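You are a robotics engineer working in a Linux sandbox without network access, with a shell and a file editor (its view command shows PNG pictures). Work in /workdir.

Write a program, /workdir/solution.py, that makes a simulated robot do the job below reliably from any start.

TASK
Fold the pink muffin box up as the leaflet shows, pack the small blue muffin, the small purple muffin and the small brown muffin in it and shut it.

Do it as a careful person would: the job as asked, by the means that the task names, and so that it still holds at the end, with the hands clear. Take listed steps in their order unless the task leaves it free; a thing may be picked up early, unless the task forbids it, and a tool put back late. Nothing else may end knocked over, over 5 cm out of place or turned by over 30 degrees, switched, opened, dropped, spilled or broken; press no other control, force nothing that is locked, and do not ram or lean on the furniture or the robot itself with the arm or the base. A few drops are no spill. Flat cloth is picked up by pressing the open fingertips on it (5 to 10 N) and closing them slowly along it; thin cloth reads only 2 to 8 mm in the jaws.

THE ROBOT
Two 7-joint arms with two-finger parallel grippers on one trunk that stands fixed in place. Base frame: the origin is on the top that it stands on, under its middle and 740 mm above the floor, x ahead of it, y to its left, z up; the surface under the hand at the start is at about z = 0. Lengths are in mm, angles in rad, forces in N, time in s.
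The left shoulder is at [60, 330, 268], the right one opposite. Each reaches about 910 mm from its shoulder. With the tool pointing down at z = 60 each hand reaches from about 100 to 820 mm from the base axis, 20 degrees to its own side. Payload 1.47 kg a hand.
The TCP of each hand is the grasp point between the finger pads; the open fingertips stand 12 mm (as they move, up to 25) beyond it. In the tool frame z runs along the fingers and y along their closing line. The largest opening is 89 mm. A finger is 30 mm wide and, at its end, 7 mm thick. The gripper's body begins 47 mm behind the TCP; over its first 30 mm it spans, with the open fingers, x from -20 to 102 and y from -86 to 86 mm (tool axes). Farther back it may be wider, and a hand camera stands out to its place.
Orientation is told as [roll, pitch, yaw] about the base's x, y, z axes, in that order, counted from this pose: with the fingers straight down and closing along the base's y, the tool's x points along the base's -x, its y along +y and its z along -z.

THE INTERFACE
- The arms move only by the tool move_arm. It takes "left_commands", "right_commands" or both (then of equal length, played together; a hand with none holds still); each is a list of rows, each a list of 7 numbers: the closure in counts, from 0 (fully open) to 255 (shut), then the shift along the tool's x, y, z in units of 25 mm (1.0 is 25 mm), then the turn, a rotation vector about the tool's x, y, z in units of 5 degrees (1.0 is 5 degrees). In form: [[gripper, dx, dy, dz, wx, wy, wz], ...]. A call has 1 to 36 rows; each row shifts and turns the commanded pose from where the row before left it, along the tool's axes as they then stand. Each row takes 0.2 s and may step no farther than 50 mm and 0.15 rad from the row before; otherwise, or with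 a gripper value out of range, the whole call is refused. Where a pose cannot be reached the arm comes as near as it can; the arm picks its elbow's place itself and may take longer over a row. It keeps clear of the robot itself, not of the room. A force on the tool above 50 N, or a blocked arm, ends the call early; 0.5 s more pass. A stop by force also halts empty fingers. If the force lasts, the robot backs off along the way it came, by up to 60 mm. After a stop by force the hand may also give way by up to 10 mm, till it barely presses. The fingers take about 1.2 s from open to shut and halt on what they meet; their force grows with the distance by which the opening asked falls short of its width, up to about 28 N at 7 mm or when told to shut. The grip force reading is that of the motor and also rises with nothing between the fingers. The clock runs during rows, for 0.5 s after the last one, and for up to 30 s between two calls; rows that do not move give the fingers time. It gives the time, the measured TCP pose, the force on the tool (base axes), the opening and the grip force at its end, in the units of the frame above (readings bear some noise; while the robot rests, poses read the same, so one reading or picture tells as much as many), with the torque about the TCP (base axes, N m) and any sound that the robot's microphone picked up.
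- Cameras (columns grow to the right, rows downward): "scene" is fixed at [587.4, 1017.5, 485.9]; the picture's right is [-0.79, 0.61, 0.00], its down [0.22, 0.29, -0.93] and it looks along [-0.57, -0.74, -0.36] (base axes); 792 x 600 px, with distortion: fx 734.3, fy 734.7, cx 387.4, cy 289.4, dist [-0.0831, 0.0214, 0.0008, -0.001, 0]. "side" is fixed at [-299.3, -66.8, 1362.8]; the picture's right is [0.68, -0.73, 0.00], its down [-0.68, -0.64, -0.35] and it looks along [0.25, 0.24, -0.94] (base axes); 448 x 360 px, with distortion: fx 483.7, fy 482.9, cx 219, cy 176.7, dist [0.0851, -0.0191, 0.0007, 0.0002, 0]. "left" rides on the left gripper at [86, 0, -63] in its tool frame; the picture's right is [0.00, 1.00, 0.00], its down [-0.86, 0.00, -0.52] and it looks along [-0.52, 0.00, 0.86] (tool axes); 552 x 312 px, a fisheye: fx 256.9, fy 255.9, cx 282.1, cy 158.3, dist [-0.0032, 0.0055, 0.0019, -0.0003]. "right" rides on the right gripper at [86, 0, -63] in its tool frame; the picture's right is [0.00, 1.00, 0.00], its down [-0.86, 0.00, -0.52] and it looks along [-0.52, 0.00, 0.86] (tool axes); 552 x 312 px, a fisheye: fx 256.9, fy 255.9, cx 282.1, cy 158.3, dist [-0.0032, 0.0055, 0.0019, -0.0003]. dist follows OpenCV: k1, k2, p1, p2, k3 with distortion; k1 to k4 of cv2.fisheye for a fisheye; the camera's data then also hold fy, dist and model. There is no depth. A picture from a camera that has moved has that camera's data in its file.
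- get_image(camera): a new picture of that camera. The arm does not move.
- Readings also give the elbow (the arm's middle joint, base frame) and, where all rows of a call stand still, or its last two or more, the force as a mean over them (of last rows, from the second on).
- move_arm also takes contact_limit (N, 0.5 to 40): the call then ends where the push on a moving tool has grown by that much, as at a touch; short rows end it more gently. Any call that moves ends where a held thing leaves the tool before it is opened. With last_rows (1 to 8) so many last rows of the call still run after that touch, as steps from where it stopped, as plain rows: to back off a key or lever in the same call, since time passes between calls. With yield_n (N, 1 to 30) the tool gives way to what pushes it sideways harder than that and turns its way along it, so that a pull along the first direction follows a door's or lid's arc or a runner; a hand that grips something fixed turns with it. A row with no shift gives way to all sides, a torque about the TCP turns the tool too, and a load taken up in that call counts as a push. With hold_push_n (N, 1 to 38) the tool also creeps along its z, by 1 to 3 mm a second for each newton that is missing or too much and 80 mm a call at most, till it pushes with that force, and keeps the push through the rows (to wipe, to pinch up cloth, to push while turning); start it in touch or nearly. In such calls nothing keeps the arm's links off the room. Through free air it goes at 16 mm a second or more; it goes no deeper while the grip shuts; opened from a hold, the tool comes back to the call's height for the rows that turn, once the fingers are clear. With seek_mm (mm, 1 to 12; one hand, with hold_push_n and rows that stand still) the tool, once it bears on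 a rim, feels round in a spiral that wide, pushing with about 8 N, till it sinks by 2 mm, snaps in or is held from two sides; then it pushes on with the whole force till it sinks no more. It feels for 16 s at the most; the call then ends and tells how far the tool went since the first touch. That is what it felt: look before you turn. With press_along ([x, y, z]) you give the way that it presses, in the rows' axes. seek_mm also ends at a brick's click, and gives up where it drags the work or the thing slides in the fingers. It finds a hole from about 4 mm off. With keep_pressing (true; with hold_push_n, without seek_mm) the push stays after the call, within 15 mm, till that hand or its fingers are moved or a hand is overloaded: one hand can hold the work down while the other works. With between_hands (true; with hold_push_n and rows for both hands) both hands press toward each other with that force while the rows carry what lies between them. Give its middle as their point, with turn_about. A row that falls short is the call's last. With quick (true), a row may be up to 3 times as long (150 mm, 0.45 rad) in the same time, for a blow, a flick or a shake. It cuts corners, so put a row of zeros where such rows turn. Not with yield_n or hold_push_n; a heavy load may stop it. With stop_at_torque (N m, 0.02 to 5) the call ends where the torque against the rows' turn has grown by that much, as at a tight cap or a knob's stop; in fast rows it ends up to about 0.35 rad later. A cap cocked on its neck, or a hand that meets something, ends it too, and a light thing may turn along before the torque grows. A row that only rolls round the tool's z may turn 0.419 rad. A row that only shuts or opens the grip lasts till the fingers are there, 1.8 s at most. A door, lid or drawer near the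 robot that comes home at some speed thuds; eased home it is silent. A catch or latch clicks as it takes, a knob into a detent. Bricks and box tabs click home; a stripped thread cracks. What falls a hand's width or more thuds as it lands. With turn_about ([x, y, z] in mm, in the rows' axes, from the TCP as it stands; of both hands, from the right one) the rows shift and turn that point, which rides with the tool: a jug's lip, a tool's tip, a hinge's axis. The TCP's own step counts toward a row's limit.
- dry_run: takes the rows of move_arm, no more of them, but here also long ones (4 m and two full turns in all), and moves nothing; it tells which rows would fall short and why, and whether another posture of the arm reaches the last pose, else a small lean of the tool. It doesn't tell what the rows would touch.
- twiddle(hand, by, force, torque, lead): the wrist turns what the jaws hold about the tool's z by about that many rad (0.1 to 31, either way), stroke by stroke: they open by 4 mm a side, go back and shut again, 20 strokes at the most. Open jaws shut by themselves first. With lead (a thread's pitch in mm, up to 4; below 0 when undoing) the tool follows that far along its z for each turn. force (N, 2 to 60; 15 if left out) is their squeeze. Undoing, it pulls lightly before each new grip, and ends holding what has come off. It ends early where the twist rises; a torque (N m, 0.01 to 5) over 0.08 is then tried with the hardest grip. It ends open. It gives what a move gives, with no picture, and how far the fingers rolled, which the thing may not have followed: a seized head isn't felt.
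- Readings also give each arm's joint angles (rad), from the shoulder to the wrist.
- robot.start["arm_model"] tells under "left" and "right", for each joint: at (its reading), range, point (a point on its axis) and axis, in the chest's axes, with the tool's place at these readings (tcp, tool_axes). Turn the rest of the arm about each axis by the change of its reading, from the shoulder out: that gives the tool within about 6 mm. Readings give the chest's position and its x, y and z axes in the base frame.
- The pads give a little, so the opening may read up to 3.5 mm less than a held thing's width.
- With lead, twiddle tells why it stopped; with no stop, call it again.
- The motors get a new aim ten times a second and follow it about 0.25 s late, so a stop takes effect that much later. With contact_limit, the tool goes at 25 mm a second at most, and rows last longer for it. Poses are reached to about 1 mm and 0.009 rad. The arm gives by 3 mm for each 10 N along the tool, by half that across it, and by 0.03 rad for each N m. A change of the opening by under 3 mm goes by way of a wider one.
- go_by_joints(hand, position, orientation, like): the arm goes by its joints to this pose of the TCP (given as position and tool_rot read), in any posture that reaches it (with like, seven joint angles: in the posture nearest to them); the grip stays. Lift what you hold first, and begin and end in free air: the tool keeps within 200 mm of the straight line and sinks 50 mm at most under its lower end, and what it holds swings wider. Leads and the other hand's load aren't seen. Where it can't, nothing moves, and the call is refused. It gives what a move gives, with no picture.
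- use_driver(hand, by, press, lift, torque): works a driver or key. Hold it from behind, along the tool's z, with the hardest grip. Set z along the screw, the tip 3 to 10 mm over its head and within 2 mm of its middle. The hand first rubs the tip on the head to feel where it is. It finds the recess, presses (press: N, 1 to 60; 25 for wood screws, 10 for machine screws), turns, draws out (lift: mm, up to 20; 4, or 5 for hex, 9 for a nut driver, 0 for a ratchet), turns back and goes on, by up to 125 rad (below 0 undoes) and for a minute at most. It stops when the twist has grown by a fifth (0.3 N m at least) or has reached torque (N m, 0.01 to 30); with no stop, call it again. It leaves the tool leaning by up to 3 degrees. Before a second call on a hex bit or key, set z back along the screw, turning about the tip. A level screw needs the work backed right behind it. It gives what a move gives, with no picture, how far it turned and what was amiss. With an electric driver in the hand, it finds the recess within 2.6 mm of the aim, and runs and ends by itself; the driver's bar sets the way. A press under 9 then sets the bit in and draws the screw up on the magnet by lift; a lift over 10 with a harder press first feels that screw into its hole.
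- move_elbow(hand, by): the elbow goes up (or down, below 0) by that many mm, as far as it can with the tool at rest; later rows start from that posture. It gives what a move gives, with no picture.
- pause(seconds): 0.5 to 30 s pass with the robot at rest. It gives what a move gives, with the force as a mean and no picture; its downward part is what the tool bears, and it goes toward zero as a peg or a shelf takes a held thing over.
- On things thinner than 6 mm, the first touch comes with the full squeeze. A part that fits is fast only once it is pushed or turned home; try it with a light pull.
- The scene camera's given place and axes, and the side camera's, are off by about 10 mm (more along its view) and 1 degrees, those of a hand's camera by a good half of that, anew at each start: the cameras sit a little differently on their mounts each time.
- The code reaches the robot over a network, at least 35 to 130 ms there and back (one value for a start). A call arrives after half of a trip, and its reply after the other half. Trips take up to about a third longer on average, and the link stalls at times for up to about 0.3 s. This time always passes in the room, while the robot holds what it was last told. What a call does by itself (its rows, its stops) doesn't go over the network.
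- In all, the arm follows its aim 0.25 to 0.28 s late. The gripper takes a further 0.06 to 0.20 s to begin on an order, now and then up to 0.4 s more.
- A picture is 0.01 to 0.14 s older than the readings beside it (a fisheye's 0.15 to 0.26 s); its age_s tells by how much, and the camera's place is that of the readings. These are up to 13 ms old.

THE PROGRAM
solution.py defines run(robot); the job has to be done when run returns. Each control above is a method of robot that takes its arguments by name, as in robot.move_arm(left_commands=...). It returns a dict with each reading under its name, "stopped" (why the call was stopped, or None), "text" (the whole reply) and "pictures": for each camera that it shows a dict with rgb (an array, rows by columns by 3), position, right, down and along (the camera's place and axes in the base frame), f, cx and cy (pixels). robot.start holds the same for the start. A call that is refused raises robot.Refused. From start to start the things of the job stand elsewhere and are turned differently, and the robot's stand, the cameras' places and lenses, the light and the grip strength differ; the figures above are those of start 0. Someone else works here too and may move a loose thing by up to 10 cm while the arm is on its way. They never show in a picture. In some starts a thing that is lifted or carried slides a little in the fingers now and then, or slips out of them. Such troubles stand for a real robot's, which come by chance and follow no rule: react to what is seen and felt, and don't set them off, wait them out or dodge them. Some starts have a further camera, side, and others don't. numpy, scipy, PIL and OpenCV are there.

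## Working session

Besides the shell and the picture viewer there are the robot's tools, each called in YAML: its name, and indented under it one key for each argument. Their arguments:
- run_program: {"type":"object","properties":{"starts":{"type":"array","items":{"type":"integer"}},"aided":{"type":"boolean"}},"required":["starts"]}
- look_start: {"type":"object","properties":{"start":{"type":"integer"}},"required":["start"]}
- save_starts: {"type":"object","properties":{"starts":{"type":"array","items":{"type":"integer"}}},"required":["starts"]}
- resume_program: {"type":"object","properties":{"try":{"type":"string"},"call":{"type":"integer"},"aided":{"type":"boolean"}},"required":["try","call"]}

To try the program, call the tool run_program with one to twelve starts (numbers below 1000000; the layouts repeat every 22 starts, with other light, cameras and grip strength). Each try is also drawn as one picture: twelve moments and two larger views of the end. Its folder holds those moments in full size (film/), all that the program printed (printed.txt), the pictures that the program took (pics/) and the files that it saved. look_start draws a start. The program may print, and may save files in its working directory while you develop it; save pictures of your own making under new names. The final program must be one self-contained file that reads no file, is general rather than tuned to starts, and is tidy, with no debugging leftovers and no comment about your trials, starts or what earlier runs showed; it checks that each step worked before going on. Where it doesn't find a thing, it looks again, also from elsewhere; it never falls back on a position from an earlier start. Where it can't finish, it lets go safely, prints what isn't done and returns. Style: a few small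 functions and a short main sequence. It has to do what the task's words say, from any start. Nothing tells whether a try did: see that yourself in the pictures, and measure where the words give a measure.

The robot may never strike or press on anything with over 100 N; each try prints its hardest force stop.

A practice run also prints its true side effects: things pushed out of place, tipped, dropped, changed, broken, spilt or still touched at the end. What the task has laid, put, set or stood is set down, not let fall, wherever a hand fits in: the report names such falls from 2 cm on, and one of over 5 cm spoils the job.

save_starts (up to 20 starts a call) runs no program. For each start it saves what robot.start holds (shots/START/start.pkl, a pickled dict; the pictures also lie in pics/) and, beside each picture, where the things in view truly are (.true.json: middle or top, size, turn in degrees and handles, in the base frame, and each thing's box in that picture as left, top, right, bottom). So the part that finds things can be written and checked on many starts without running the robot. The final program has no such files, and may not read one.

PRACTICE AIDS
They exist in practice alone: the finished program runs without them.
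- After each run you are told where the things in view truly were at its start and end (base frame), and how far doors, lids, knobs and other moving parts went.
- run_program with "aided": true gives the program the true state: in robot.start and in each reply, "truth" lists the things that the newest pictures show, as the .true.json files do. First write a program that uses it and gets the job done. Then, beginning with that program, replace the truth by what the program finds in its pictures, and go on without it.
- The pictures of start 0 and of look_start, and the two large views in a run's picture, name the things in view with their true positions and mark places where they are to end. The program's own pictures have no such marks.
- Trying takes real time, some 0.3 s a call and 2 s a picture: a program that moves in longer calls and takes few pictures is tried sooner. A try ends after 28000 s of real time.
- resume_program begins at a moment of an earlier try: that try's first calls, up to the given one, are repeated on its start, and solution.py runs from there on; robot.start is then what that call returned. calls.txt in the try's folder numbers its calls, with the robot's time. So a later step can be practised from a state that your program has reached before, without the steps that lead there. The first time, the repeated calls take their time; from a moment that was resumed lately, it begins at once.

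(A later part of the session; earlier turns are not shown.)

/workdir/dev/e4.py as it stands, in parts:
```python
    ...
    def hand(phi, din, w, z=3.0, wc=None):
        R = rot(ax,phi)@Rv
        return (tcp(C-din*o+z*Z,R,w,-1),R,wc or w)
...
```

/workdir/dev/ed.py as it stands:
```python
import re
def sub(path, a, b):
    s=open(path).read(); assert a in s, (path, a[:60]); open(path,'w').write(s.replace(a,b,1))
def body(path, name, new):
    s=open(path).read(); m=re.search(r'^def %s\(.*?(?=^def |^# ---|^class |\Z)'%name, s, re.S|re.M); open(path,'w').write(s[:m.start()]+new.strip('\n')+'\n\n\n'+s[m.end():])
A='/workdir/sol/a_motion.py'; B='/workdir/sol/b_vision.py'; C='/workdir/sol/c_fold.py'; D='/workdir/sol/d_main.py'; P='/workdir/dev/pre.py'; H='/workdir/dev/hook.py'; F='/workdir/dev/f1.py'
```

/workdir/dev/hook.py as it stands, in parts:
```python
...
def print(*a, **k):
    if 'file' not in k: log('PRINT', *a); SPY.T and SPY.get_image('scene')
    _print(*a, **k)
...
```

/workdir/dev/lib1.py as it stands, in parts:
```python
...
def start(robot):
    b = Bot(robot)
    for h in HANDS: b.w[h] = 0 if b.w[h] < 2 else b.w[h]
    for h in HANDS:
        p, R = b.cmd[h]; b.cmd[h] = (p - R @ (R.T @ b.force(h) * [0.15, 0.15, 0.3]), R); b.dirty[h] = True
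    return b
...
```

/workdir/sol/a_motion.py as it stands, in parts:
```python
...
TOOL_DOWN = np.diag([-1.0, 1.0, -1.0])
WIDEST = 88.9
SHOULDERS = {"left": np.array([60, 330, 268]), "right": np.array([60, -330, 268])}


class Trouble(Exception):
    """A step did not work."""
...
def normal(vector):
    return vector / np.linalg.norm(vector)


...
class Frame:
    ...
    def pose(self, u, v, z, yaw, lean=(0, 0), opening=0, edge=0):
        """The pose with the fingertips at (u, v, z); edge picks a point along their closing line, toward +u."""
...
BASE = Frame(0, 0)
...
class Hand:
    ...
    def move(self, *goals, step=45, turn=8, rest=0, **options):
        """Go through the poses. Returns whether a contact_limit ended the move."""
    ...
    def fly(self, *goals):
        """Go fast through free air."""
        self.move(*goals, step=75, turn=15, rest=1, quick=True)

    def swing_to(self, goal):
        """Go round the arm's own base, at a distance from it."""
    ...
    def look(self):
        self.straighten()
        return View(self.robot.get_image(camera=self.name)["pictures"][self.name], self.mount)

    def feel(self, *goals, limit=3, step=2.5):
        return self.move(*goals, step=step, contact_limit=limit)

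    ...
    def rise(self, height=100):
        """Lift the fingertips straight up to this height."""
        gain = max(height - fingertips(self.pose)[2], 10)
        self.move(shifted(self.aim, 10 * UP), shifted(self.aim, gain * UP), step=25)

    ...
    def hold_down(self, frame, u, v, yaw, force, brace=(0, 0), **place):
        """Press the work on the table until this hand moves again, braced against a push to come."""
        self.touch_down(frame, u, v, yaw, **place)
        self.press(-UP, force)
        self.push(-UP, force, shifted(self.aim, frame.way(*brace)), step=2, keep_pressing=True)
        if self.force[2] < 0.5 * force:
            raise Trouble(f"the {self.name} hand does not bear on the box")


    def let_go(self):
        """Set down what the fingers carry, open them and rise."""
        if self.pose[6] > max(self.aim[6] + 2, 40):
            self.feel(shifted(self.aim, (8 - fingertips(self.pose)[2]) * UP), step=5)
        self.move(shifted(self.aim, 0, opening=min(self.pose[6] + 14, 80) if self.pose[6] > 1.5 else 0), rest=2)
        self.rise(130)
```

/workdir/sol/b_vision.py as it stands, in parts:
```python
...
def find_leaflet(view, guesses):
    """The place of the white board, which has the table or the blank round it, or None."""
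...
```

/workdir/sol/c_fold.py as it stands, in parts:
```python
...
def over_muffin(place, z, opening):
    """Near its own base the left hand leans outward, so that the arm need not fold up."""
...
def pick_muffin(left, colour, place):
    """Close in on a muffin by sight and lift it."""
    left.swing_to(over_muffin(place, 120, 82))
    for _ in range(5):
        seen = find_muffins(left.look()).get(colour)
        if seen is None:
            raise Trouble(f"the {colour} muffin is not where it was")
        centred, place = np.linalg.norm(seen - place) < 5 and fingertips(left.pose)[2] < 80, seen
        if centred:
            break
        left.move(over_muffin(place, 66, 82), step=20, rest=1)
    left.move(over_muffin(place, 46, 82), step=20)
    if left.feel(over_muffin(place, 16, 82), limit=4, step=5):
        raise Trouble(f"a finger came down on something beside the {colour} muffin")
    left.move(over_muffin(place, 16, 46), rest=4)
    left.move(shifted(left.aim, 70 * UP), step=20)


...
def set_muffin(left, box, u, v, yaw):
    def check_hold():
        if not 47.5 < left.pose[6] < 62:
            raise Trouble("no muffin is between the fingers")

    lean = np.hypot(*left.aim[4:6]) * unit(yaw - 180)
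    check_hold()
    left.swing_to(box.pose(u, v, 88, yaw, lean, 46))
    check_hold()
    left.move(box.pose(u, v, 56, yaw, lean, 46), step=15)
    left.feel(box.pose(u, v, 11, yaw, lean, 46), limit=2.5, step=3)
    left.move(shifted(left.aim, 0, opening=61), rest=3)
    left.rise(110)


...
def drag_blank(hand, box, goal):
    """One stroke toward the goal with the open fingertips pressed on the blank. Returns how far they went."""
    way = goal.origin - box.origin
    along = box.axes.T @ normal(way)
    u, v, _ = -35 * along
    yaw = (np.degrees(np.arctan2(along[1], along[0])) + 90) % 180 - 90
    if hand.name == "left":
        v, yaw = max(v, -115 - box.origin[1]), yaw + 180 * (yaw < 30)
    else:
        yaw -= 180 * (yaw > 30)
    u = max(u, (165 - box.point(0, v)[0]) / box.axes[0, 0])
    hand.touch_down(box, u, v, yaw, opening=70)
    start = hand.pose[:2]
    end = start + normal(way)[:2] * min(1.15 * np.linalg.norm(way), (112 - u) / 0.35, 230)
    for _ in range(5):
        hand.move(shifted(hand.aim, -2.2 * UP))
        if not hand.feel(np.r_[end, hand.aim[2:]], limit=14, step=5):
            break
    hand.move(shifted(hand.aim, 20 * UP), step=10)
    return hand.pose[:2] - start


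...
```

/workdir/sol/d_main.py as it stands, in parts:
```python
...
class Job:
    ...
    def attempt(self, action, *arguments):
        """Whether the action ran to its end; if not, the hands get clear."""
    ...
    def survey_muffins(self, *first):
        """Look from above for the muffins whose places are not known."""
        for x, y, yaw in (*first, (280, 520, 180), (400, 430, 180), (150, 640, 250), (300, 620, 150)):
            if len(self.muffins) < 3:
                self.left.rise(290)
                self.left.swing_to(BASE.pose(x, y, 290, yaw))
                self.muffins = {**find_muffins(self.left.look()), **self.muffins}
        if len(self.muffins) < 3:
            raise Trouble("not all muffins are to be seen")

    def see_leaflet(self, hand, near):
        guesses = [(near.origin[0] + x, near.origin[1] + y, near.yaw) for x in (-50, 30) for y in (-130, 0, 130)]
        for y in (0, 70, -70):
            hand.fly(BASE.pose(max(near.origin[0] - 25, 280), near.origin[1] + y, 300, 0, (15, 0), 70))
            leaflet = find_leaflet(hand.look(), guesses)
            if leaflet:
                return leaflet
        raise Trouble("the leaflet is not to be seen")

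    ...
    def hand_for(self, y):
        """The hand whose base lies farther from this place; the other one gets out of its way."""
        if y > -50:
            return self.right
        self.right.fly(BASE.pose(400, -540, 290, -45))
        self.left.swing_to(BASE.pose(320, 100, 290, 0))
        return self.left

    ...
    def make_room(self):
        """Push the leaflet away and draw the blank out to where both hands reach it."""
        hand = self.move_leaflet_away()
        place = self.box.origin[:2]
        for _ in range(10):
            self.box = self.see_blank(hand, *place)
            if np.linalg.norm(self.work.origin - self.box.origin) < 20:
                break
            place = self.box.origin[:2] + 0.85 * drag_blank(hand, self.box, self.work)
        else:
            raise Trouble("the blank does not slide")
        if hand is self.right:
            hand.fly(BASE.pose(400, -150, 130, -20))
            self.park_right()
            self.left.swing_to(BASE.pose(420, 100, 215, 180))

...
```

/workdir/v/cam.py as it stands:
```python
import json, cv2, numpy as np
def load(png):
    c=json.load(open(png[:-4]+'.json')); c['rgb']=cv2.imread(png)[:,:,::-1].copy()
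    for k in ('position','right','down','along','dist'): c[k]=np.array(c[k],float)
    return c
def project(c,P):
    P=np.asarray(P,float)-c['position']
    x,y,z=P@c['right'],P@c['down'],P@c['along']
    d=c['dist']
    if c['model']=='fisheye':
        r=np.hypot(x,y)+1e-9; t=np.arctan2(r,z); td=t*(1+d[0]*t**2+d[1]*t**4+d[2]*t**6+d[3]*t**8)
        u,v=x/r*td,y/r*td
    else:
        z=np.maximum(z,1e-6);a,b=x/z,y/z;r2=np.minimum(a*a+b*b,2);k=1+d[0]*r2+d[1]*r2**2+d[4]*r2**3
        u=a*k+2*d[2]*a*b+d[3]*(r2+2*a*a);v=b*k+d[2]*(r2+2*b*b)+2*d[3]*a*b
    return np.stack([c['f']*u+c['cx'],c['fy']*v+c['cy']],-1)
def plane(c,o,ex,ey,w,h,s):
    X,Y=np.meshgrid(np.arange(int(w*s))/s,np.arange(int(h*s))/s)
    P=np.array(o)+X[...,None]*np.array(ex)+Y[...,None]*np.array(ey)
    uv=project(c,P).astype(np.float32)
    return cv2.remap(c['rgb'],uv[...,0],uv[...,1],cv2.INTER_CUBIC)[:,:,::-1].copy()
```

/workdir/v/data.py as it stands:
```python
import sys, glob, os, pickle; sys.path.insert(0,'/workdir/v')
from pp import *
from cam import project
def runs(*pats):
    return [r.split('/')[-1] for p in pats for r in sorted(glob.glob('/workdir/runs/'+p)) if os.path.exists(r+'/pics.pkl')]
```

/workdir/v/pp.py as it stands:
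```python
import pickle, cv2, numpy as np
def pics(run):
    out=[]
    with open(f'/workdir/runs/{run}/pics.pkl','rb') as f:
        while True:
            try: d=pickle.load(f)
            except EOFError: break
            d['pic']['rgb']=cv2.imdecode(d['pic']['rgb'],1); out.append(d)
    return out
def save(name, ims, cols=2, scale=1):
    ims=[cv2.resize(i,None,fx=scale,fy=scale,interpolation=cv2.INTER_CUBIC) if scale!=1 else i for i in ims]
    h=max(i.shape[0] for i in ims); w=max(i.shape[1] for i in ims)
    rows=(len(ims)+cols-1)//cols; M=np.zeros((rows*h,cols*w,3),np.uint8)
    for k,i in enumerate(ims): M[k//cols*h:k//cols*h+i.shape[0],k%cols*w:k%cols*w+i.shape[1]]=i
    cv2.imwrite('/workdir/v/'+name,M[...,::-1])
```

```bash
cd /workdir && cat runs/053_start5/log.txt | head -60; cat dev/f1.py | head -150; cat v/lib.py
```

```text
#1 rise R[ 361.3 -148.8 314.6] w89 | B(133,-162 y-2.0) leaf(411,-202 y-91) bl(69,122,21) br(244,142,21) pu(156,140,21)
#2 rise L[474.9 242.5 292.4] w89 |
#3 swing_to L[281.1 518. 286.9] w0 |
#4 go_by_joints joints left [ 9. -48. -33. 135. -24. 88. -14.] -> [-39. -37. -1. 136. -1. 81. -39.] |
#5 survey_muffins pic left |
  MUF {'blue': array([ 2.5, 14.2]), 'purple': array([-0.3, 14.1]), 'brown': array([-1.6, 14.6])}
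#6 find_things R[ 280.7 -148.8 288.3] w0 |
#7 go_by_joints joints right [ 64. -21. -30. 121. 5. 98. -143.] -> [ 64. -21. -30. 121. 5. 98. -143.] |
#8 find_things pic right |
  LEAF [ 414.  -206.5  -91.5]
  SEE! [ 135.6 -168.3   -1.5] err [ 2.6 -6.3  0.5] q1.00 
#9 hand_for R[ 399.6 -542.6 289.7] w0 |
#10 swing_to L[321. 100.8 289.7] w0 |
#11 push_leaflet L[ 276. -204.8 23.7] w80 |
#12 push_leaflet L[ 470.9 -205.4 21.6] w80 | leaf(573,-200 y-90)
#13 push_leaflet L[ 476.1 -205.7 21.9] w80 row 3: TOUCH | leaf(580,-200 y-90)
#14 push_leaflet L[ 399.7 -205. 107.4] w80 |
#15 see_leaflet L[ 448.8 -200.7 223.4] w73 | left hand out of reach, approached as far as the arm can: row 2 (row 2: the arm is stretched; short by 13.0 mm and 0.017 rad)
PRINT Stopped: the left hand cannot reach its place. Not done: make room, calibrate camera, fold sides, fold ears, fold front, fold lid flaps, raise back wall, pack muffins, shut lid, put leaflet back
#16 print pic scene |
#17 let_go R[ 399. -543.6 289.7] w0 |
#18 rise R[ 399.1 -543.5 299.7] w0 |
#19 let_go L[ 453.2 -201.8 47.7] w70 |
#20 let_go L[ 460.1 -202. 27.3] w71 |
#21 let_go L[ 460.6 -202. 30.2] w80 |
#22 rise L[ 461.9 -202.1 131.4] w80 |
END 53.7
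VARIANT = dict(pull=True, lid_only=False, wing=174, flap=128, pinch=(7, 0, 0))
def main(robot):
    left, right = Hand(robot, 'left'), Hand(robot, 'right')
    A = robot.T['box leaflet']['centre'][1] > 0
    key = int(robot.T['B']['centre'][0])
    VARIANT.update({152: dict(flap=118), 126: dict(flap=152), 138: dict(flap=140), 74: dict(flap=128), 170: dict(flap=140), 133: dict(flap=118), 161: dict(flap=152)}.get(key, {})); log(VARIANT)
    work = Frame(335, -10 if A else -135)
    y2 = min(228, min(t['centre'][1] for n, t in robot.T.items() if n.startswith('small')) - 130)
    second, third = Frame(335, y2), Frame(np.clip(200 + np.sqrt(max(0, 235 ** 2 - (y2 + 120) ** 2)), 335, 405), y2); home = true_box(robot).origin[1]
    def park():
        right.fly(BASE.pose(430, work.origin[1] - (242 if A else 300), 105, np.clip(right.aim[3], -200, -45))); right.straighten()
    def look(v, tag):
        if right.aim[0] < 330: right.fly(BASE.pose(340, right.aim[1] - 50, 120, right.aim[3]))
        park(); return see(left, true_box(robot), v, tag)
    def stage(v, tag, job, tries=2):
        for k in range(tries):
            box = look(v, tag)
            try: job(box); return True
            except Trouble as e:
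                log('TROUBLE', tag, e); robot.picture('scene', 'trouble')
                for h in (right, left):
                    h.move(shifted(h.aim, 0, opening=min(h.pose[6] + 20, 80) if h.pose[6] > 1.5 else 0), rest=2); h.rise(130)
                left.fly(shifted(left.aim, [0, 130, 40]))
    def moved(box, goal):
        carry(left, box, goal)
        if os.environ.get('FAKE'): robot.r.box = list(goal.origin[:2])
    leaflet = push_leaflet(left, right, robot)
    pushed = Frame(604, leaflet.origin[1])
    if os.environ.get('FAKE'): robot.r.box = list(work.origin[:2])
    box = slide_blank(left, right, robot, work)
    if A: right.fly(BASE.pose(400, -150, 130, -20)); park(); left.swing_to(BASE.pose(420, 100, 215, 180))
    else: park()
    left.fly(box.pose(0, 130, 215, 270)); robot.picture('left', 'cal')
    left.fly(box.pose(-10, -45, 215, 90)); robot.picture('left', 'cal')
    stage(-60, 'flat', lambda b: fold_beside(left, right, b, 1, 76.5, 20, 51, 164))
    stage(-40, 'far side', lambda b: moved(b, work))
    stage(-40, 'carried', lambda b: fold_beside(left, right, b, -1, 76.5, 20, 51, 164))
    if not VARIANT['lid_only']:
        stage(-20, 'near side', lambda b: (fold_back_ears(left, right, b), fold_front_ears(left, right, b)), 1)
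        stage(0, 'ears', lambda b: fold_front(left, right, b), 1)
        robot.picture('scene', 'front')
        log('LOCKED' if robot.clicked else 'NO CLICK')
    stage(0, 'front', lambda b: moved(b, second))
    stage(-120, 'carried', lambda b: fold_beside(left, right, b, 1, 72, -190, 43.5, VARIANT['wing']))
    if not A: stage(-120, 'far wing', lambda b: moved(b, third))
    stage(-120, 'far wing', lambda b: fold_beside(left, right, b, -1, 72, -185, 43.5, VARIANT['wing']))
    stage(-120, 'near wing', lambda b: fold_flap(left, right, b))
    stage(-120, 'flap', lambda b: raise_back_wall(left, right, b))
    look(40, 'back wall')
    muffins = sorted((np.array(t['centre']) for n, t in robot.T.items() if n.startswith('small')), key=lambda p: np.hypot(p[0] - 60, p[1] - 330))
    left.swing_to(BASE.pose(400, np.mean(muffins, 0)[1], 215, 180)); robot.picture('left', 'muffins')
    for place, spot in zip(muffins, ((32, 22, 180), (-32, 22, 180), (0, -33, 90))):
        try:
            left.swing_to(over_muffin(place, 120, 82)); robot.picture('left', 'muffin')
            place = min((np.array(t['centre']) for n, t in robot.T.items() if n.startswith('small')), key=lambda p: np.linalg.norm(p - place))
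            pick_muffin(left, place)
            set_muffin(left, true_box(robot), *spot)
        except Trouble as e:
            log('TROUBLE', e); robot.picture('scene', 'trouble'); left.move(shifted(left.aim, 0, opening=80), rest=3); left.rise(130)
    for k in range(3):
        stage(40, 'packed', lambda b: shut_lid(left, right, b), 1)
        look(0, 'shut')
        if robot.angle('lid') > 80: break
    robot.picture('scene', 'shut'); robot.pause(20)
    box = look(0, 'shut')
    restore(left, right, robot, box, leaflet, pushed, home)
    robot.pause(20); robot.picture('scene', 'end')
import sys, time; sys.path.insert(0,'/workdir/v')
from data import *
exec(open('/workdir/sol/a_motion.py').read()+open('/workdir/sol/b_vision.py').read())
np.set_printoptions(precision=1,suppress=True,linewidth=220)
TN={c:'B '+c.replace('far','left').replace('near','right').replace('wing','lid wing').replace('flap','lid flap') for c in CREASES}
def true_state(p):
    T=p['T']; b=T['B']
    return np.array([*b['centre'][:2],b['yaw']%360-180]+[T.get(TN[c],{}).get('now',0) for c in CREASES])
def overlay(view,faces,mask=False):
    im=view.picture['rgb'].copy(); im=np.clip(im*1.5,0,255).astype(np.uint8)
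    if mask: im[view.pink]=im[view.pink]//2+np.array([120,0,120],np.uint8); im[view.wood]=im[view.wood]//2+np.array([0,100,0],np.uint8)
    im=cv2.resize(im,None,fx=2,fy=2,interpolation=cv2.INTER_CUBIC)
    for f in faces: cv2.polylines(im,[np.round(16*(2*view.project(f)+0.5)).astype(np.int32)],True,(0,255,255),1,cv2.LINE_AA,4)
    return im
```

```bash
cd /workdir && ls dev/sol052; grep -n "def push_leaflet" -A45 dev/sol052/*.py dev/pre.py | head -150; grep -n "def restore" -A40 dev/sol052/*.py dev/pre.py | head -70
```

```text
a_motion.py
b_vision.py
c_fold.py
dev/pre.py:9:def push_leaflet(left, right, robot):
dev/pre.py-10-    left.rise(290); right.rise(290)
dev/pre.py-11-    if left.aim[1] > 500: left.swing_to(BASE.pose(100, 720, 290, 270))
dev/pre.py-12-    y0 = right.aim[1]
dev/pre.py-13-    right.move(BASE.pose(300, y0, 290, 0)); robot.picture('right', 'leaflet')
dev/pre.py-14-    right.move(BASE.pose(280, y0, 290, 0, (25, 0))); robot.picture('right', 'first')
dev/pre.py-15-    t = robot.T['box leaflet']; x, y = t['centre'][:2]
dev/pre.py-16-    leaflet = Frame(x, y, t['yaw'] + 90)
dev/pre.py-17-    if y < 0: right.fly(BASE.pose(400, -540, 290, -45)); left.swing_to(BASE.pose(320, 100, 290, 0))
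dev/pre.py-18-    hand = right if y > 0 else left
dev/pre.py-19-    hand.move(BASE.pose(x - 140, y, 290, 0, opening=80), BASE.pose(x - 140, y, 20, 0, opening=80))
dev/pre.py-20-    hand.move(BASE.pose(470, y, 20, 0, opening=80), step=18)
dev/pre.py-21-    hand.feel(BASE.pose(502, y, 20, 0, opening=80), limit=5, step=5)
dev/pre.py-22-    hand.move(BASE.pose(400, y, 110, 0, opening=80))
dev/pre.py-23-    return leaflet
dev/pre.py-24-def slide_blank(left, right, robot, goal):
dev/pre.py-25-    box = true_box(robot)
dev/pre.py-26-    hand = right if box.origin[1] > -20 else left
dev/pre.py-27-    for k in range(8):
dev/pre.py-28-        box = see(hand, box, tag='drag')
dev/pre.py-29-        way = goal.origin - box.origin
dev/pre.py-30-        if np.linalg.norm(way) < 25: break
dev/pre.py-31-        along = box.axes.T @ normal(way)
dev/pre.py-32-        u, v, _ = -35 * along
dev/pre.py-33-        if hand is left: v = max(v, -115 - box.origin[1])
dev/pre.py-34-        u = max(u, (165 - box.point(0, v)[0]) / box.axes[0, 0])
dev/pre.py-35-        stroke = min(1.15 * np.linalg.norm(way), (112 - u) / 0.35, 230)
dev/pre.py-36-        yaw = (np.degrees(np.arctan2(along[1], along[0])) + 90) % 180 - 90
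dev/pre.py-37-        yaw += 180 * (hand is left and yaw < 30) - 180 * (hand is right and yaw > 30)
dev/pre.py-38-        hand.touch_down(box, u, v, yaw, opening=70)
dev/pre.py-39-        start = hand.pose[:2]
dev/pre.py-40-        end = start + normal(way)[:2] * stroke
dev/pre.py-41-        for _ in range(5):
dev/pre.py-42-            hand.move(shifted(hand.aim, -2.2 * UP))
dev/pre.py-43-            if not hand.feel(np.r_[end, hand.aim[2:]], limit=14, step=5):
dev/pre.py-44-                break
dev/pre.py-45-        box = Frame(*(box.origin[:2] + 0.85 * (hand.pose[:2] - start)), box.yaw)
dev/pre.py-46-        hand.move(shifted(hand.aim, 20 * UP), step=10)
dev/pre.py-47-    return box
dev/pre.py-48-def restore(left, right, robot, box, leaflet, pushed, home):
dev/pre.py-49-    front = min(leaflet.point(-96, v)[0] for v in (-210, 210))
dev/pre.py-50-    left.fly(box.pose(99, 0, 110, 0, opening=70))
dev/pre.py-51-    left.move(box.pose(99, 0, 26, 0, opening=70))
dev/pre.py-52-    way = box.origin[0] + 99 - front
dev/pre.py-53-    left.move(BASE.pose(front + 5, box.origin[1] + np.clip(home - box.origin[1], -0.35 * way, 0.35 * way), 26, 0, opening=70), step=14, turn=2)
dev/pre.py-54-    left.move(shifted(left.aim, [10, 0, 0]), shifted(left.aim, [10, 0, 90]))
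dev/pre.py:48:def restore(left, right, robot, box, leaflet, pushed, home):
dev/pre.py-49-    front = min(leaflet.point(-96, v)[0] for v in (-210, 210))
dev/pre.py-50-    left.fly(box.pose(99, 0, 110, 0, opening=70))
dev/pre.py-51-    left.move(box.pose(99, 0, 26, 0, opening=70))
dev/pre.py-52-    way = box.origin[0] + 99 - front
dev/pre.py-53-    left.move(BASE.pose(front + 5, box.origin[1] + np.clip(home - box.origin[1], -0.35 * way, 0.35 * way), 26, 0, opening=70), step=14, turn=2)
dev/pre.py-54-    left.move(shifted(left.aim, [10, 0, 0]), shifted(left.aim, [10, 0, 90]))
dev/pre.py-55-    see(left, true_box(robot), 0, 'pushed')
dev/pre.py-56-    hand = left if leaflet.origin[1] > 0 else right
dev/pre.py-57-    if hand is right: left.fly(BASE.pose(330, 330, 300, 180))
dev/pre.py-58-    hook = lambda f, u, z: f.pose(u, 0, z, 0, (-30, 0), 70)
dev/pre.py-59-    hand.fly(BASE.pose(480, pushed.origin[1], 300, 0, opening=70)); robot.picture(hand.name, 'leaflet2')
dev/pre.py-60-    hand.move(hook(pushed, 60, 290), step=30)
dev/pre.py-61-    hand.feel(hook(pushed, 78, 280), hook(pushed, 78, 250), limit=10, step=5)
dev/pre.py-62-    hand.move(hook(leaflet, 90, 250), step=14, turn=2)
dev/pre.py-63-    hand.move(hook(leaflet, 100, 252), hook(leaflet, 100, 300))
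```

```bash
cd /workdir && python3 - <<'E'
import json,glob,pickle,numpy as np
for s in range(20):
    T={}
    for f in glob.glob(f'shots/{s}/pics/*.true.json')+glob.glob(f'shots/{s}/*.true.json'):
        d=json.load(open(f)); d=d if isinstance(d,list) else d.get('things',d)
        for t in d: T[t['name']]=t
    st=pickle.load(open(f'shots/{s}/start.pkl','rb'))
    c=lambda n: tuple(int(round(x)) for x in T[n]['centre'][:2]) if n in T else None
    print(s,'box',c('pink muffin box'),'leaf',c('box leaflet'),[c(f'small {k} muffin') for k in('blue','purple','brown')],'L',np.round(st['left_position']).astype(int),'R',np.round(st['right_position']).astype(int), list(st['pictures']))
print(sorted(T))
E
```

```text
0 box (194, 155) leaf (417, 121) [(206, 473), (121, 497), (42, 537)] L [ 68 730 283] R [388  53 263] ['scene', 'right', 'left', 'side']
1 box (126, 154) leaf (396, 110) [(213, 589), (268, 519), (309, 441)] L [ 68 730 343] R [463  14 330] ['scene', 'right', 'left', 'side']
2 box (125, 153) leaf (403, 149) [(122, 599), (196, 550), (260, 489)] L [ 68 730 333] R [388  49 303] ['scene', 'right', 'left', 'side']
3 box (74, -149) leaf (336, -176) [(98, 196), (187, 193), (273, 174)] L [382 261 336] R [ 373 -121  298] ['scene', 'right', 'left', 'side']
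4 box (162, 118) leaf (425, 66) [(234, 593), (171, 531), (98, 481)] L [ 68 730 267] R [462  21 288] ['scene', 'right', 'left', 'side']
5 box (133, -162) leaf (411, -202) [(69, 122), (156, 140), (244, 142)] L [476 242 240] R [ 362 -149  316] ['scene', 'right', 'left', 'side']
6 box (152, 137) leaf (423, 119) [(105, 538), (191, 520), (273, 487)] L [ 68 730 308] R [385  74 314] ['scene', 'right', 'left', 'side']
7 box (161, -194) leaf (403, -168) [(365, 224), (289, 179), (205, 150)] L [412 212 295] R [ 616 -111  243] ['scene', 'right', 'left', 'side']
8 box (130, -174) leaf (419, -168) [(192, 174), (273, 210), (359, 231)] L [392 246 325] R [554 -95 267] ['scene', 'right', 'left', 'side']
9 box (138, 141) leaf (416, 230) [(52, 567), (139, 557), (224, 533)] L [ 68 730 342] R [391  28 268] ['scene', 'right', 'left', 'side']
10 box (123, 125) leaf (384, 133) [(216, 472), (147, 526), (88, 593)] L [ 68 730 343] R [386  67 262] ['scene', 'right', 'left', 'side']
11 box (169, 107) leaf (428, 69) [(245, 535), (157, 540), (71, 560)] L [ 68 730 327] R [388  52 326] ['scene', 'right', 'left', 'side']
12 box (170, -159) leaf (418, -223) [(365, 186), (284, 152), (197, 133)] L [421 192 274] R [ 409 -217  273] ['scene', 'right', 'left', 'side']
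13 box (144, 139) leaf (384, 42) [(68, 481), (148, 519), (233, 542)] L [ 68 730 287] R [461  40 260] ['scene', 'right', 'left', 'side']
14 box (159, 117) leaf (430, 196) [(58, 506), (131, 556), (212, 592)] L [ 68 730 343] R [462  34 280] ['scene', 'right', 'left', 'side']
15 box (144, -157) leaf (408, -190) [(239, 170), (256, 257), (289, 339)] L [282 663 240] R [383 -80 336] ['scene', 'right', 'left', 'side']
16 box (122, -170) leaf (388, -192) [(221, 132), (205, 219), (206, 307)] L [409 218 257] R [ 571 -103  259] ['scene', 'right', 'left', 'side']
17 box (132, 124) leaf (386, 157) [(258, 522), (171, 508), (83, 509)] L [ 68 730 343] R [390  37 240] ['scene', 'right', 'left', 'side']
18 box (134, 132) leaf (385, 162) [(105, 541), (193, 529), (277, 502)] L [ 68 731 314] R [386  67 276] ['scene', 'right', 'left', 'side']
19 box (150, 98) leaf (418, 137) [(252, 609), (185, 550), (110, 505)] L [ 68 730 342] R [521  11 264] ['scene', 'right', 'left', 'side']
['box leaflet', 'folded blue t-shirt', 'folded navy t-shirt', 'long platter', 'pink muffin box', 'pink muffin box inside', 'pink muffin box left back ear', 'pink muffin box left front ear', 'pink muffin box left lid wing', 'pink muffin box left side', 'small blue muffin', 'small brown muffin', 'small purple muffin']
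```

View /workdir/start0/pics/000_scene.png

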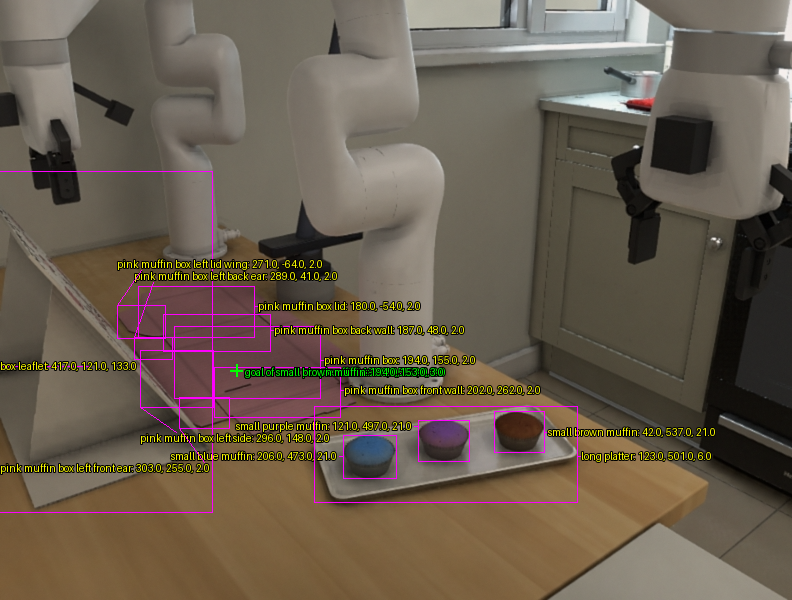

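```bash
cd /workdir && ls runs/052_start5 && grep -n "restore\|leaflet" runs/052_start5/log.txt | cut -c1-200 | tail -22; grep -n "restore" runs/052_start9/log.txt | cut -c1-200 | tail -12; cat v/data.py; cat v/test2.py
```

```text
calls.txt
film
film.png
log.txt
pics
pics.pkl
printed.txt
rec.pkl
solution.py
4:#3 push_leaflet R[ 299. -149.4 288.9] w33 |
5:#4 push_leaflet pic right |
6:#5 push_leaflet R[ 280.3 -148.6 289.4] w0 |
7:#6 push_leaflet pic right |
8:#7 push_leaflet R[ 402.6 -538.3 290.4] w0 |
10:#9 push_leaflet L[ 272.6 -202.5 21. ] w80 |
11:#10 push_leaflet L[ 469.8 -202.7 20.2] w80 F[-2 1 2] | leaf(572,-199 y-90)
12:#11 push_leaflet L[ 500.7 -202.4 19. ] w80 row 7: TOUCH | leaf(606,-198 y-90)
13:#12 push_leaflet L[ 402. -200.6 111. ] w80 F[0 1 2] |
449:#434 restore L[501.4 -3.2 108.9] w70 |
450:#435 restore L[498.4 -1.8 27.8] w70 |
451:#436 restore L[315. -70. 27.1] w70 | B(222,-63 y0.0) FL85 bl(254,-39,20) br(223,-98,19) pu(189,-39,19)
452:#437 restore L[326.5 -71.6 118.8] w70 | bl(253,-39,20) br(223,-98,20) pu(189,-39,20)
456:#441 restore L[326.7 329. 302.5] w0 |
457:#442 restore R[ 480.6 -204.9 299.5] w70 |
458:#443 restore pic right |
459:#444 restore R[ 664.6 -202.3 290.1] w70 |
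460:#445 restore R[ 682.4 -205.1 267.5] w70 row 10: TOUCH | leaf(611,-199 y-90)
461:#446 restore R[ 500. -204. 253.8] w70 F[2 0 4] | leaf(421,-197 y-91)
462:#447 restore R[ 509.2 -204.3 303.2] w70 |
425:#413 restore L[430.9 232.7 110.6] w70 |
426:#414 restore L[430.3 231. 26.8] w70 |
427:#415 restore L[304.9 185.6 25.8] w70 | B(211,198 y-2.0) bl(244,221,20) br(210,167,20) pu(180,223,20)
428:#416 restore L[313.6 187.2 114.2] w70 |
431:#419 restore L[480.3 229.8 299. ] w70 |
432:#420 restore pic left |
433:#421 restore L[663.3 230.6 290.7] w70 |
434:#422 restore L[682.5 230.4 250. ] w70 |
435:#423 restore L[505.5 220.8 250.9] w70 | leaf(426,236 y-96)
436:#424 restore L[515.6 219.7 298.7] w70 | leaf(425,236 y-96)
import sys, glob, os, pickle; sys.path.insert(0,'/workdir/v')
from pp import *
from cam import project
def runs(*pats):
    return [r.split('/')[-1] for p in pats for r in sorted(glob.glob('/workdir/runs/'+p)) if os.path.exists(r+'/pics.pkl')]
exec(open('/workdir/v/lib.py').read())
M=pickle.load(open('/workdir/v/mounts.pkl','rb'))
for r in runs(*sys.argv[1].split(',')):
    for p in pics(r):
        if p['tag'] in('leaflet','first','leaflet2'):
            v=View(p['pic'],M.get(r,np.zeros(6)) if p['camera']=='left' else np.zeros(6)); t=p['T']['box leaflet']; t0=time.time()
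            f=find_leaflet(v,[(x,y,0) for x in (230,330) for y in(-240,-80,80,240)] if p['tag']!='leaflet2' else [(505,t['centre'][1]+30,0)])
            print(r,p['tag'],f and np.r_[f.point(96,0)[:2]-t['centre'][:2],f.yaw-t['yaw']-90],'%.1f'%(time.time()-t0))
```

```bash
cd /workdir && python3 - <<'E'
import sys; sys.path.insert(0,'dev')
from ed import *
sub(A,'''            raise Trouble(f"the {self.name} hand does not bear on the box")


    def let_go(self):
        """Set down what the fingers carry, open them and rise."""
        if self.pose[6] > max(self.aim[6] + 2, 40):
''','''            raise Trouble(f"the {self.name} hand does not bear on the box")

    def holds_muffin(self):
        return self.aim[6] == MUFFIN_GRIP and MUFFIN_GRIP + 1.5 < self.pose[6] < 62

    def let_go(self):
        """Set down what the fingers carry, open them and rise."""
        if self.holds_muffin():
''')
sub(A,'WIDEST = 88.9\n','WIDEST = 88.9\nMUFFIN_GRIP = 46\n')
sub(C,'left.move(over_muffin(place, 16, 46), rest=4)','left.move(over_muffin(place, 16, MUFFIN_GRIP), rest=4)')
sub(C,'if not 47.5 < left.pose[6] < 62:','if not left.holds_muffin():')
sub(C,'''    left.swing_to(box.pose(u, v, 88, yaw, lean, 46))
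    check_hold()
    left.move(box.pose(u, v, 56, yaw, lean, 46), step=15)
    left.feel(box.pose(u, v, 11, yaw, lean, 46), limit=2.5, step=3)
''','''    left.swing_to(box.pose(u, v, 88, yaw, lean, MUFFIN_GRIP))
    check_hold()
    left.move(box.pose(u, v, 56, yaw, lean, MUFFIN_GRIP), step=15)
    left.feel(box.pose(u, v, 11, yaw, lean, MUFFIN_GRIP), limit=2.5, step=3)
''')
sub(C,'opening=80), limit=5, step=5)\n    hand.move(BASE.pose(400','opening=80), limit=9, step=5)\n    hand.move(BASE.pose(400')
sub(C,' pressed on the blank. Returns how far they went."""',' pressed on the blank."""')
sub(C,'''    start = hand.pose[:2]
    end = start + normal(way)''','''    end = hand.pose[:2] + normal(way)''')
sub(C,'''    return hand.pose[:2] - start
''','')
sub(D,'''            place = self.box.origin[:2] + 0.85 * drag_blank(hand, self.box, self.work)
''','''            self.attempt(drag_blank, hand, self.box, self.work)
            place = hand.pose[:2] - (20, 0)
''')
sub(D,'(280, 520, 180), (400','(240, 540, 180), (400')
sub(D,'''        guesses = [(near.origin[0] + x, near.origin[1] + y, near.yaw) for x in (-50, 30) for y in (-130, 0, 130)]
        for y in (0, 70, -70):
            hand.fly(BASE.pose(max(near.origin[0] - 25, 280), near.origin[1] + y, 300, 0, (15, 0), 70))
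            leaflet = find_leaflet(hand.look(), guesses)
            if leaflet:
                return leaflet
''','''        x, y, _ = near.origin
        guesses = [(foot, y + aside, near.yaw) for foot in (250, 330, 420, 505) for aside in (-130, 0, 130)]
        for place in ((420, 0.7 * y, 210) if x > 460 else (290, y, 300), (330, 0.7 * y, 300), (260, 0.5 * y, 300)):
            hand.fly(BASE.pose(*place, 0))
            if leaflet := find_leaflet(hand.look(), guesses):
                return leaflet
''')
sub(D,'''        if y > -50:
            return self.right
''','''        if y > -50:
            self.left.swing_to(BASE.pose(100, 720, 290, 270))
            return self.right
''')
E
dev/mk; sed -n '/def swing_to/,/def straighten/p' sol/a_motion.py
```

```text
    def swing_to(self, goal):
        """Go round the arm's own base, at a distance from it."""
        base = SHOULDERS[self.name][:2]
        ends = [pose[:2] - base for pose in (self.aim, goal)]
        radii, bearings = np.linalg.norm(ends, axis=1), [np.degrees(np.arctan2(y, x)) for x, y in ends]
        count = int(abs(bearings[1] - bearings[0]) / 12) + 1
        path = np.linspace(self.aim, goal, count + 1)
        for pose, radius, bearing in zip(path, np.linspace(*radii, count + 1), np.linspace(*bearings, count + 1)):
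            pose[:2] = base + radius * unit(bearing)
        self.move(*path[1:], step=48, turn=8)

    def straighten(self):
```

run_program:
  starts: [0,5]
  aided: true

```text
start 0: the program ran to its end; ended at 854 s after 449 calls; force stops 0; side effects: none; picture: runs/054_start0/film.png
truly, at the start (base frame, mm): pink muffin box middle [194.0, 155.0, 2.0], turned 176.0 degrees; small blue muffin middle [206.0, 473.0, 21.0], turned -111.0 degrees; pink muffin box inside top [194.0, 153.0, 3.0], turned 176.0 degrees; small purple muffin middle [121.0, 497.0, 21.0], turned -41.0 degrees; small brown muffin middle [42.0, 537.0, 21.0], turned 29.0 degrees; box leaflet middle [417.0, 121.0, 133.0], turned -92.0 degrees; pink muffin box left back ear middle [289.0, 41.0, 2.0], turned to 0.0 degrees (shut 90.0, open 0.0); pink muffin box left side middle [296.0, 148.0, 2.0], turned to -0.0 degrees (shut 90.0, open 0.0); pink muffin box left lid wing middle [271.0, -64.0, 2.0], turned to 0.0 degrees (shut 90.0, open 0.0); pink muffin box back wall middle [187.0, 48.0, 2.0], turned to -0.0 degrees (shut 90.0, open 0.0); pink muffin box left front ear middle [303.0, 255.0, 2.0], turned to -0.0 degrees (shut 90.0, open 0.0); pink muffin box lid middle [180.0, -54.0, 2.0], turned to 0.0 degrees (shut 90.0, open 0.0); folded blue t-shirt middle [292.0, 871.0, 31.0], turned -89.0 degrees; long platter middle [123.0, 501.0, 6.0], turned 69.0 degrees; folded navy t-shirt middle [295.0, 875.0, 10.0], turned -91.0 degrees; pink muffin box front wall middle [202.0, 262.0, 2.0], turned to -0.0 degrees (shut 90.0, open 0.0)
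truly, at the end (base frame, mm): pink muffin box middle [224.0, 194.0, 2.0], turned 178.0 degrees; pink muffin box inside top [224.0, 192.0, 3.0], turned 178.0 degrees; small purple muffin middle [256.0, 216.0, 20.0], turned -113.0 degrees; small brown muffin middle [224.0, 164.0, 20.0], turned -159.0 degrees; box leaflet middle [423.0, 118.0, 133.0], turned -92.0 degrees; pink muffin box lid middle [224.0, 187.0, 52.0], turned to 92.8 degrees (shut 90.0, open 0.0); pink muffin box left back ear middle [269.0, 113.0, 27.0], turned to 89.5 degrees (shut 90.0, open 0.0); pink muffin box left lid wing middle [295.0, 187.0, 32.0], turned to 90.5 degrees (shut 90.0, open 0.0); pink muffin box back wall middle [220.0, 111.0, 27.0], turned to 87.5 degrees (shut 90.0, open 0.0); pink muffin box left side middle [300.0, 191.0, 27.0], turned to 89.9 degrees (shut 90.0, open 0.0); pink muffin box wall top middle [227.0, 272.0, 53.0], turned to 87.3 degrees (shut 90.0, open 0.0); pink muffin box right back ear middle [172.0, 117.0, 27.0], turned to 89.4 degrees (shut 90.0, open 0.0); pink muffin box right lid wing middle [153.0, 193.0, 32.0], turned to 92.3 degrees (shut 90.0, open 0.0); pink muffin box lid flap middle [227.0, 264.0, 31.0], turned to 86.9 degrees (shut 90.0, open 0.0); pink muffin box left front ear middle [274.0, 270.0, 27.0], turned to 89.6 degrees (shut 90.0, open 0.0); pink muffin box inner wall middle [227.0, 268.0, 28.0], turned to 91.9 degrees (shut 90.0, open 0.0)
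truly, parts that move: pink muffin box left back ear turns from 90 (shut) to 0 (open) degrees: 0 at the start, -73.8 to 168.9 on the way, 89.5 at the end; pink muffin box left side turns from 90 (shut) to 0 (open) degrees: -0 at the start, -0 to 159.7 on the way, 89.9 at the end; pink muffin box left lid wing turns from 90 (shut) to 0 (open) degrees: 0 at the start, 0 to 172 on the way, 90.5 at the end; pink muffin box back wall turns from 90 (shut) to 0 (open) degrees: -0 at the start, -2.3 to 90.5 on the way, 87.5 at the end; pink muffin box left front ear turns from 90 (shut) to 0 (open) degrees: -0 at the start, -73.9 to 171.9 on the way, 89.6 at the end; pink muffin box lid turns from 90 (shut) to 0 (open) degrees: 0 at the start, -0.7 to 92.8 on the way, 92.8 at the end; pink muffin box front wall turns from 90 (shut) to 0 (open) degrees: -0 at the start, -0.1 to 90.6 on the way, 89.4 at the end; pink muffin box inner wall turns from 90 (shut) to 0 (open) degrees: 0 at the start, 0 to 150.9 on the way, 91.9 at the end
The box is folded, packed and shut.

start 5: the program ran to its end; ended at 902 s after 467 calls; force stops 0; side effects: none; picture: runs/054_start5/film.png
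truly, at the start (base frame, mm): pink muffin box middle [133.0, -162.0, 2.0], turned 178.0 degrees; small blue muffin middle [69.0, 122.0, 21.0], turned 97.0 degrees; pink muffin box inside top [133.0, -163.0, 3.0], turned 178.0 degrees; small purple muffin middle [156.0, 140.0, 21.0], turned 167.0 degrees; small brown muffin middle [244.0, 142.0, 21.0], turned -123.0 degrees; box leaflet middle [411.0, -202.0, 133.0], turned -91.0 degrees; pink muffin box left side middle [235.0, -164.0, 2.0], turned to -0.0 degrees (shut 90.0, open 0.0); pink muffin box left front ear middle [238.0, -57.0, 2.0], turned to -0.0 degrees (shut 90.0, open 0.0); pink muffin box left back ear middle [232.0, -271.0, 2.0], turned to 0.0 degrees (shut 90.0, open 0.0); pink muffin box front wall middle [136.0, -54.0, 2.0], turned to -0.0 degrees (shut 90.0, open 0.0); pink muffin box wall top middle [137.0, -25.0, 2.0], turned to -0.0 degrees (shut 90.0, open 0.0); pink muffin box back wall middle [130.0, -269.0, 2.0], turned to -0.0 degrees (shut 90.0, open 0.0); long platter middle [156.0, 136.0, 6.0], turned -83.0 degrees; pink muffin box left lid wing middle [219.0, -376.0, 2.0], turned to 0.0 degrees (shut 90.0, open 0.0); pink muffin box inner wall middle [138.0, 3.0, 2.0], turned to 0.0 degrees (shut 90.0, open 0.0); folded blue t-shirt middle [292.0, 571.0, 31.0], turned -89.0 degrees
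truly, at the end (base frame, mm): pink muffin box middle [224.0, -64.0, 2.0], turned 178.0 degrees; small blue muffin middle [256.0, -44.0, 20.0], turned 114.0 degrees; pink muffin box inside top [224.0, -66.0, 3.0], turned 178.0 degrees; small purple muffin middle [190.0, -40.0, 20.0], turned -177.0 degrees; small brown muffin middle [223.0, -97.0, 20.0], turned 167.0 degrees; box leaflet middle [423.0, -205.0, 133.0], turned -91.0 degrees; pink muffin box left back ear middle [269.0, -144.0, 27.0], turned to 90.0 degrees (shut 90.0, open 0.0); pink muffin box back wall middle [221.0, -147.0, 27.0], turned to 87.9 degrees (shut 90.0, open 0.0); pink muffin box lid middle [224.0, -71.0, 50.0], turned to 94.2 degrees (shut 90.0, open 0.0); pink muffin box left lid wing middle [296.0, -71.0, 30.0], turned to 92.1 degrees (shut 90.0, open 0.0); pink muffin box right back ear middle [173.0, -140.0, 27.0], turned to 91.7 degrees (shut 90.0, open 0.0); pink muffin box left side middle [301.0, -67.0, 27.0], turned to 89.9 degrees (shut 90.0, open 0.0); pink muffin box right lid wing middle [153.0, -66.0, 30.0], turned to 92.0 degrees (shut 90.0, open 0.0); pink muffin box wall top middle [228.0, 14.0, 53.0], turned to 86.8 degrees (shut 90.0, open 0.0); pink muffin box right side middle [148.0, -61.0, 27.0], turned to 89.7 degrees (shut 90.0, open 0.0); pink muffin box left front ear middle [275.0, 12.0, 27.0], turned to 89.6 degrees (shut 90.0, open 0.0)
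truly, parts that move: pink muffin box left side turns from 90 (shut) to 0 (open) degrees: -0 at the start, -0 to 159.7 on the way, 89.9 at the end; pink muffin box left front ear turns from 90 (shut) to 0 (open) degrees: -0 at the start, -73.6 to 170.1 on the way, 89.6 at the end; pink muffin box left back ear turns from 90 (shut) to 0 (open) degrees: 0 at the start, -73.6 to 169.5 on the way, 90 at the end; pink muffin box front wall turns from 90 (shut) to 0 (open) degrees: -0 at the start, -0.1 to 90.6 on the way, 89.4 at the end; pink muffin box wall top turns from 90 (shut) to 0 (open) degrees: -0 at the start, -0.3 to 89.6 on the way, 86.8 at the end; pink muffin box back wall turns from 90 (shut) to 0 (open) degrees: -0 at the start, -2.5 to 90.5 on the way, 87.9 at the end; pink muffin box left lid wing turns from 90 (shut) to 0 (open) degrees: 0 at the start, 0 to 171.3 on the way, 92.1 at the end; pink muffin box inner wall turns from 90 (shut) to 0 (open) degrees: 0 at the start, -0.5 to 154.3 on the way, 92.4 at the end
The box is folded, packed and shut.
```

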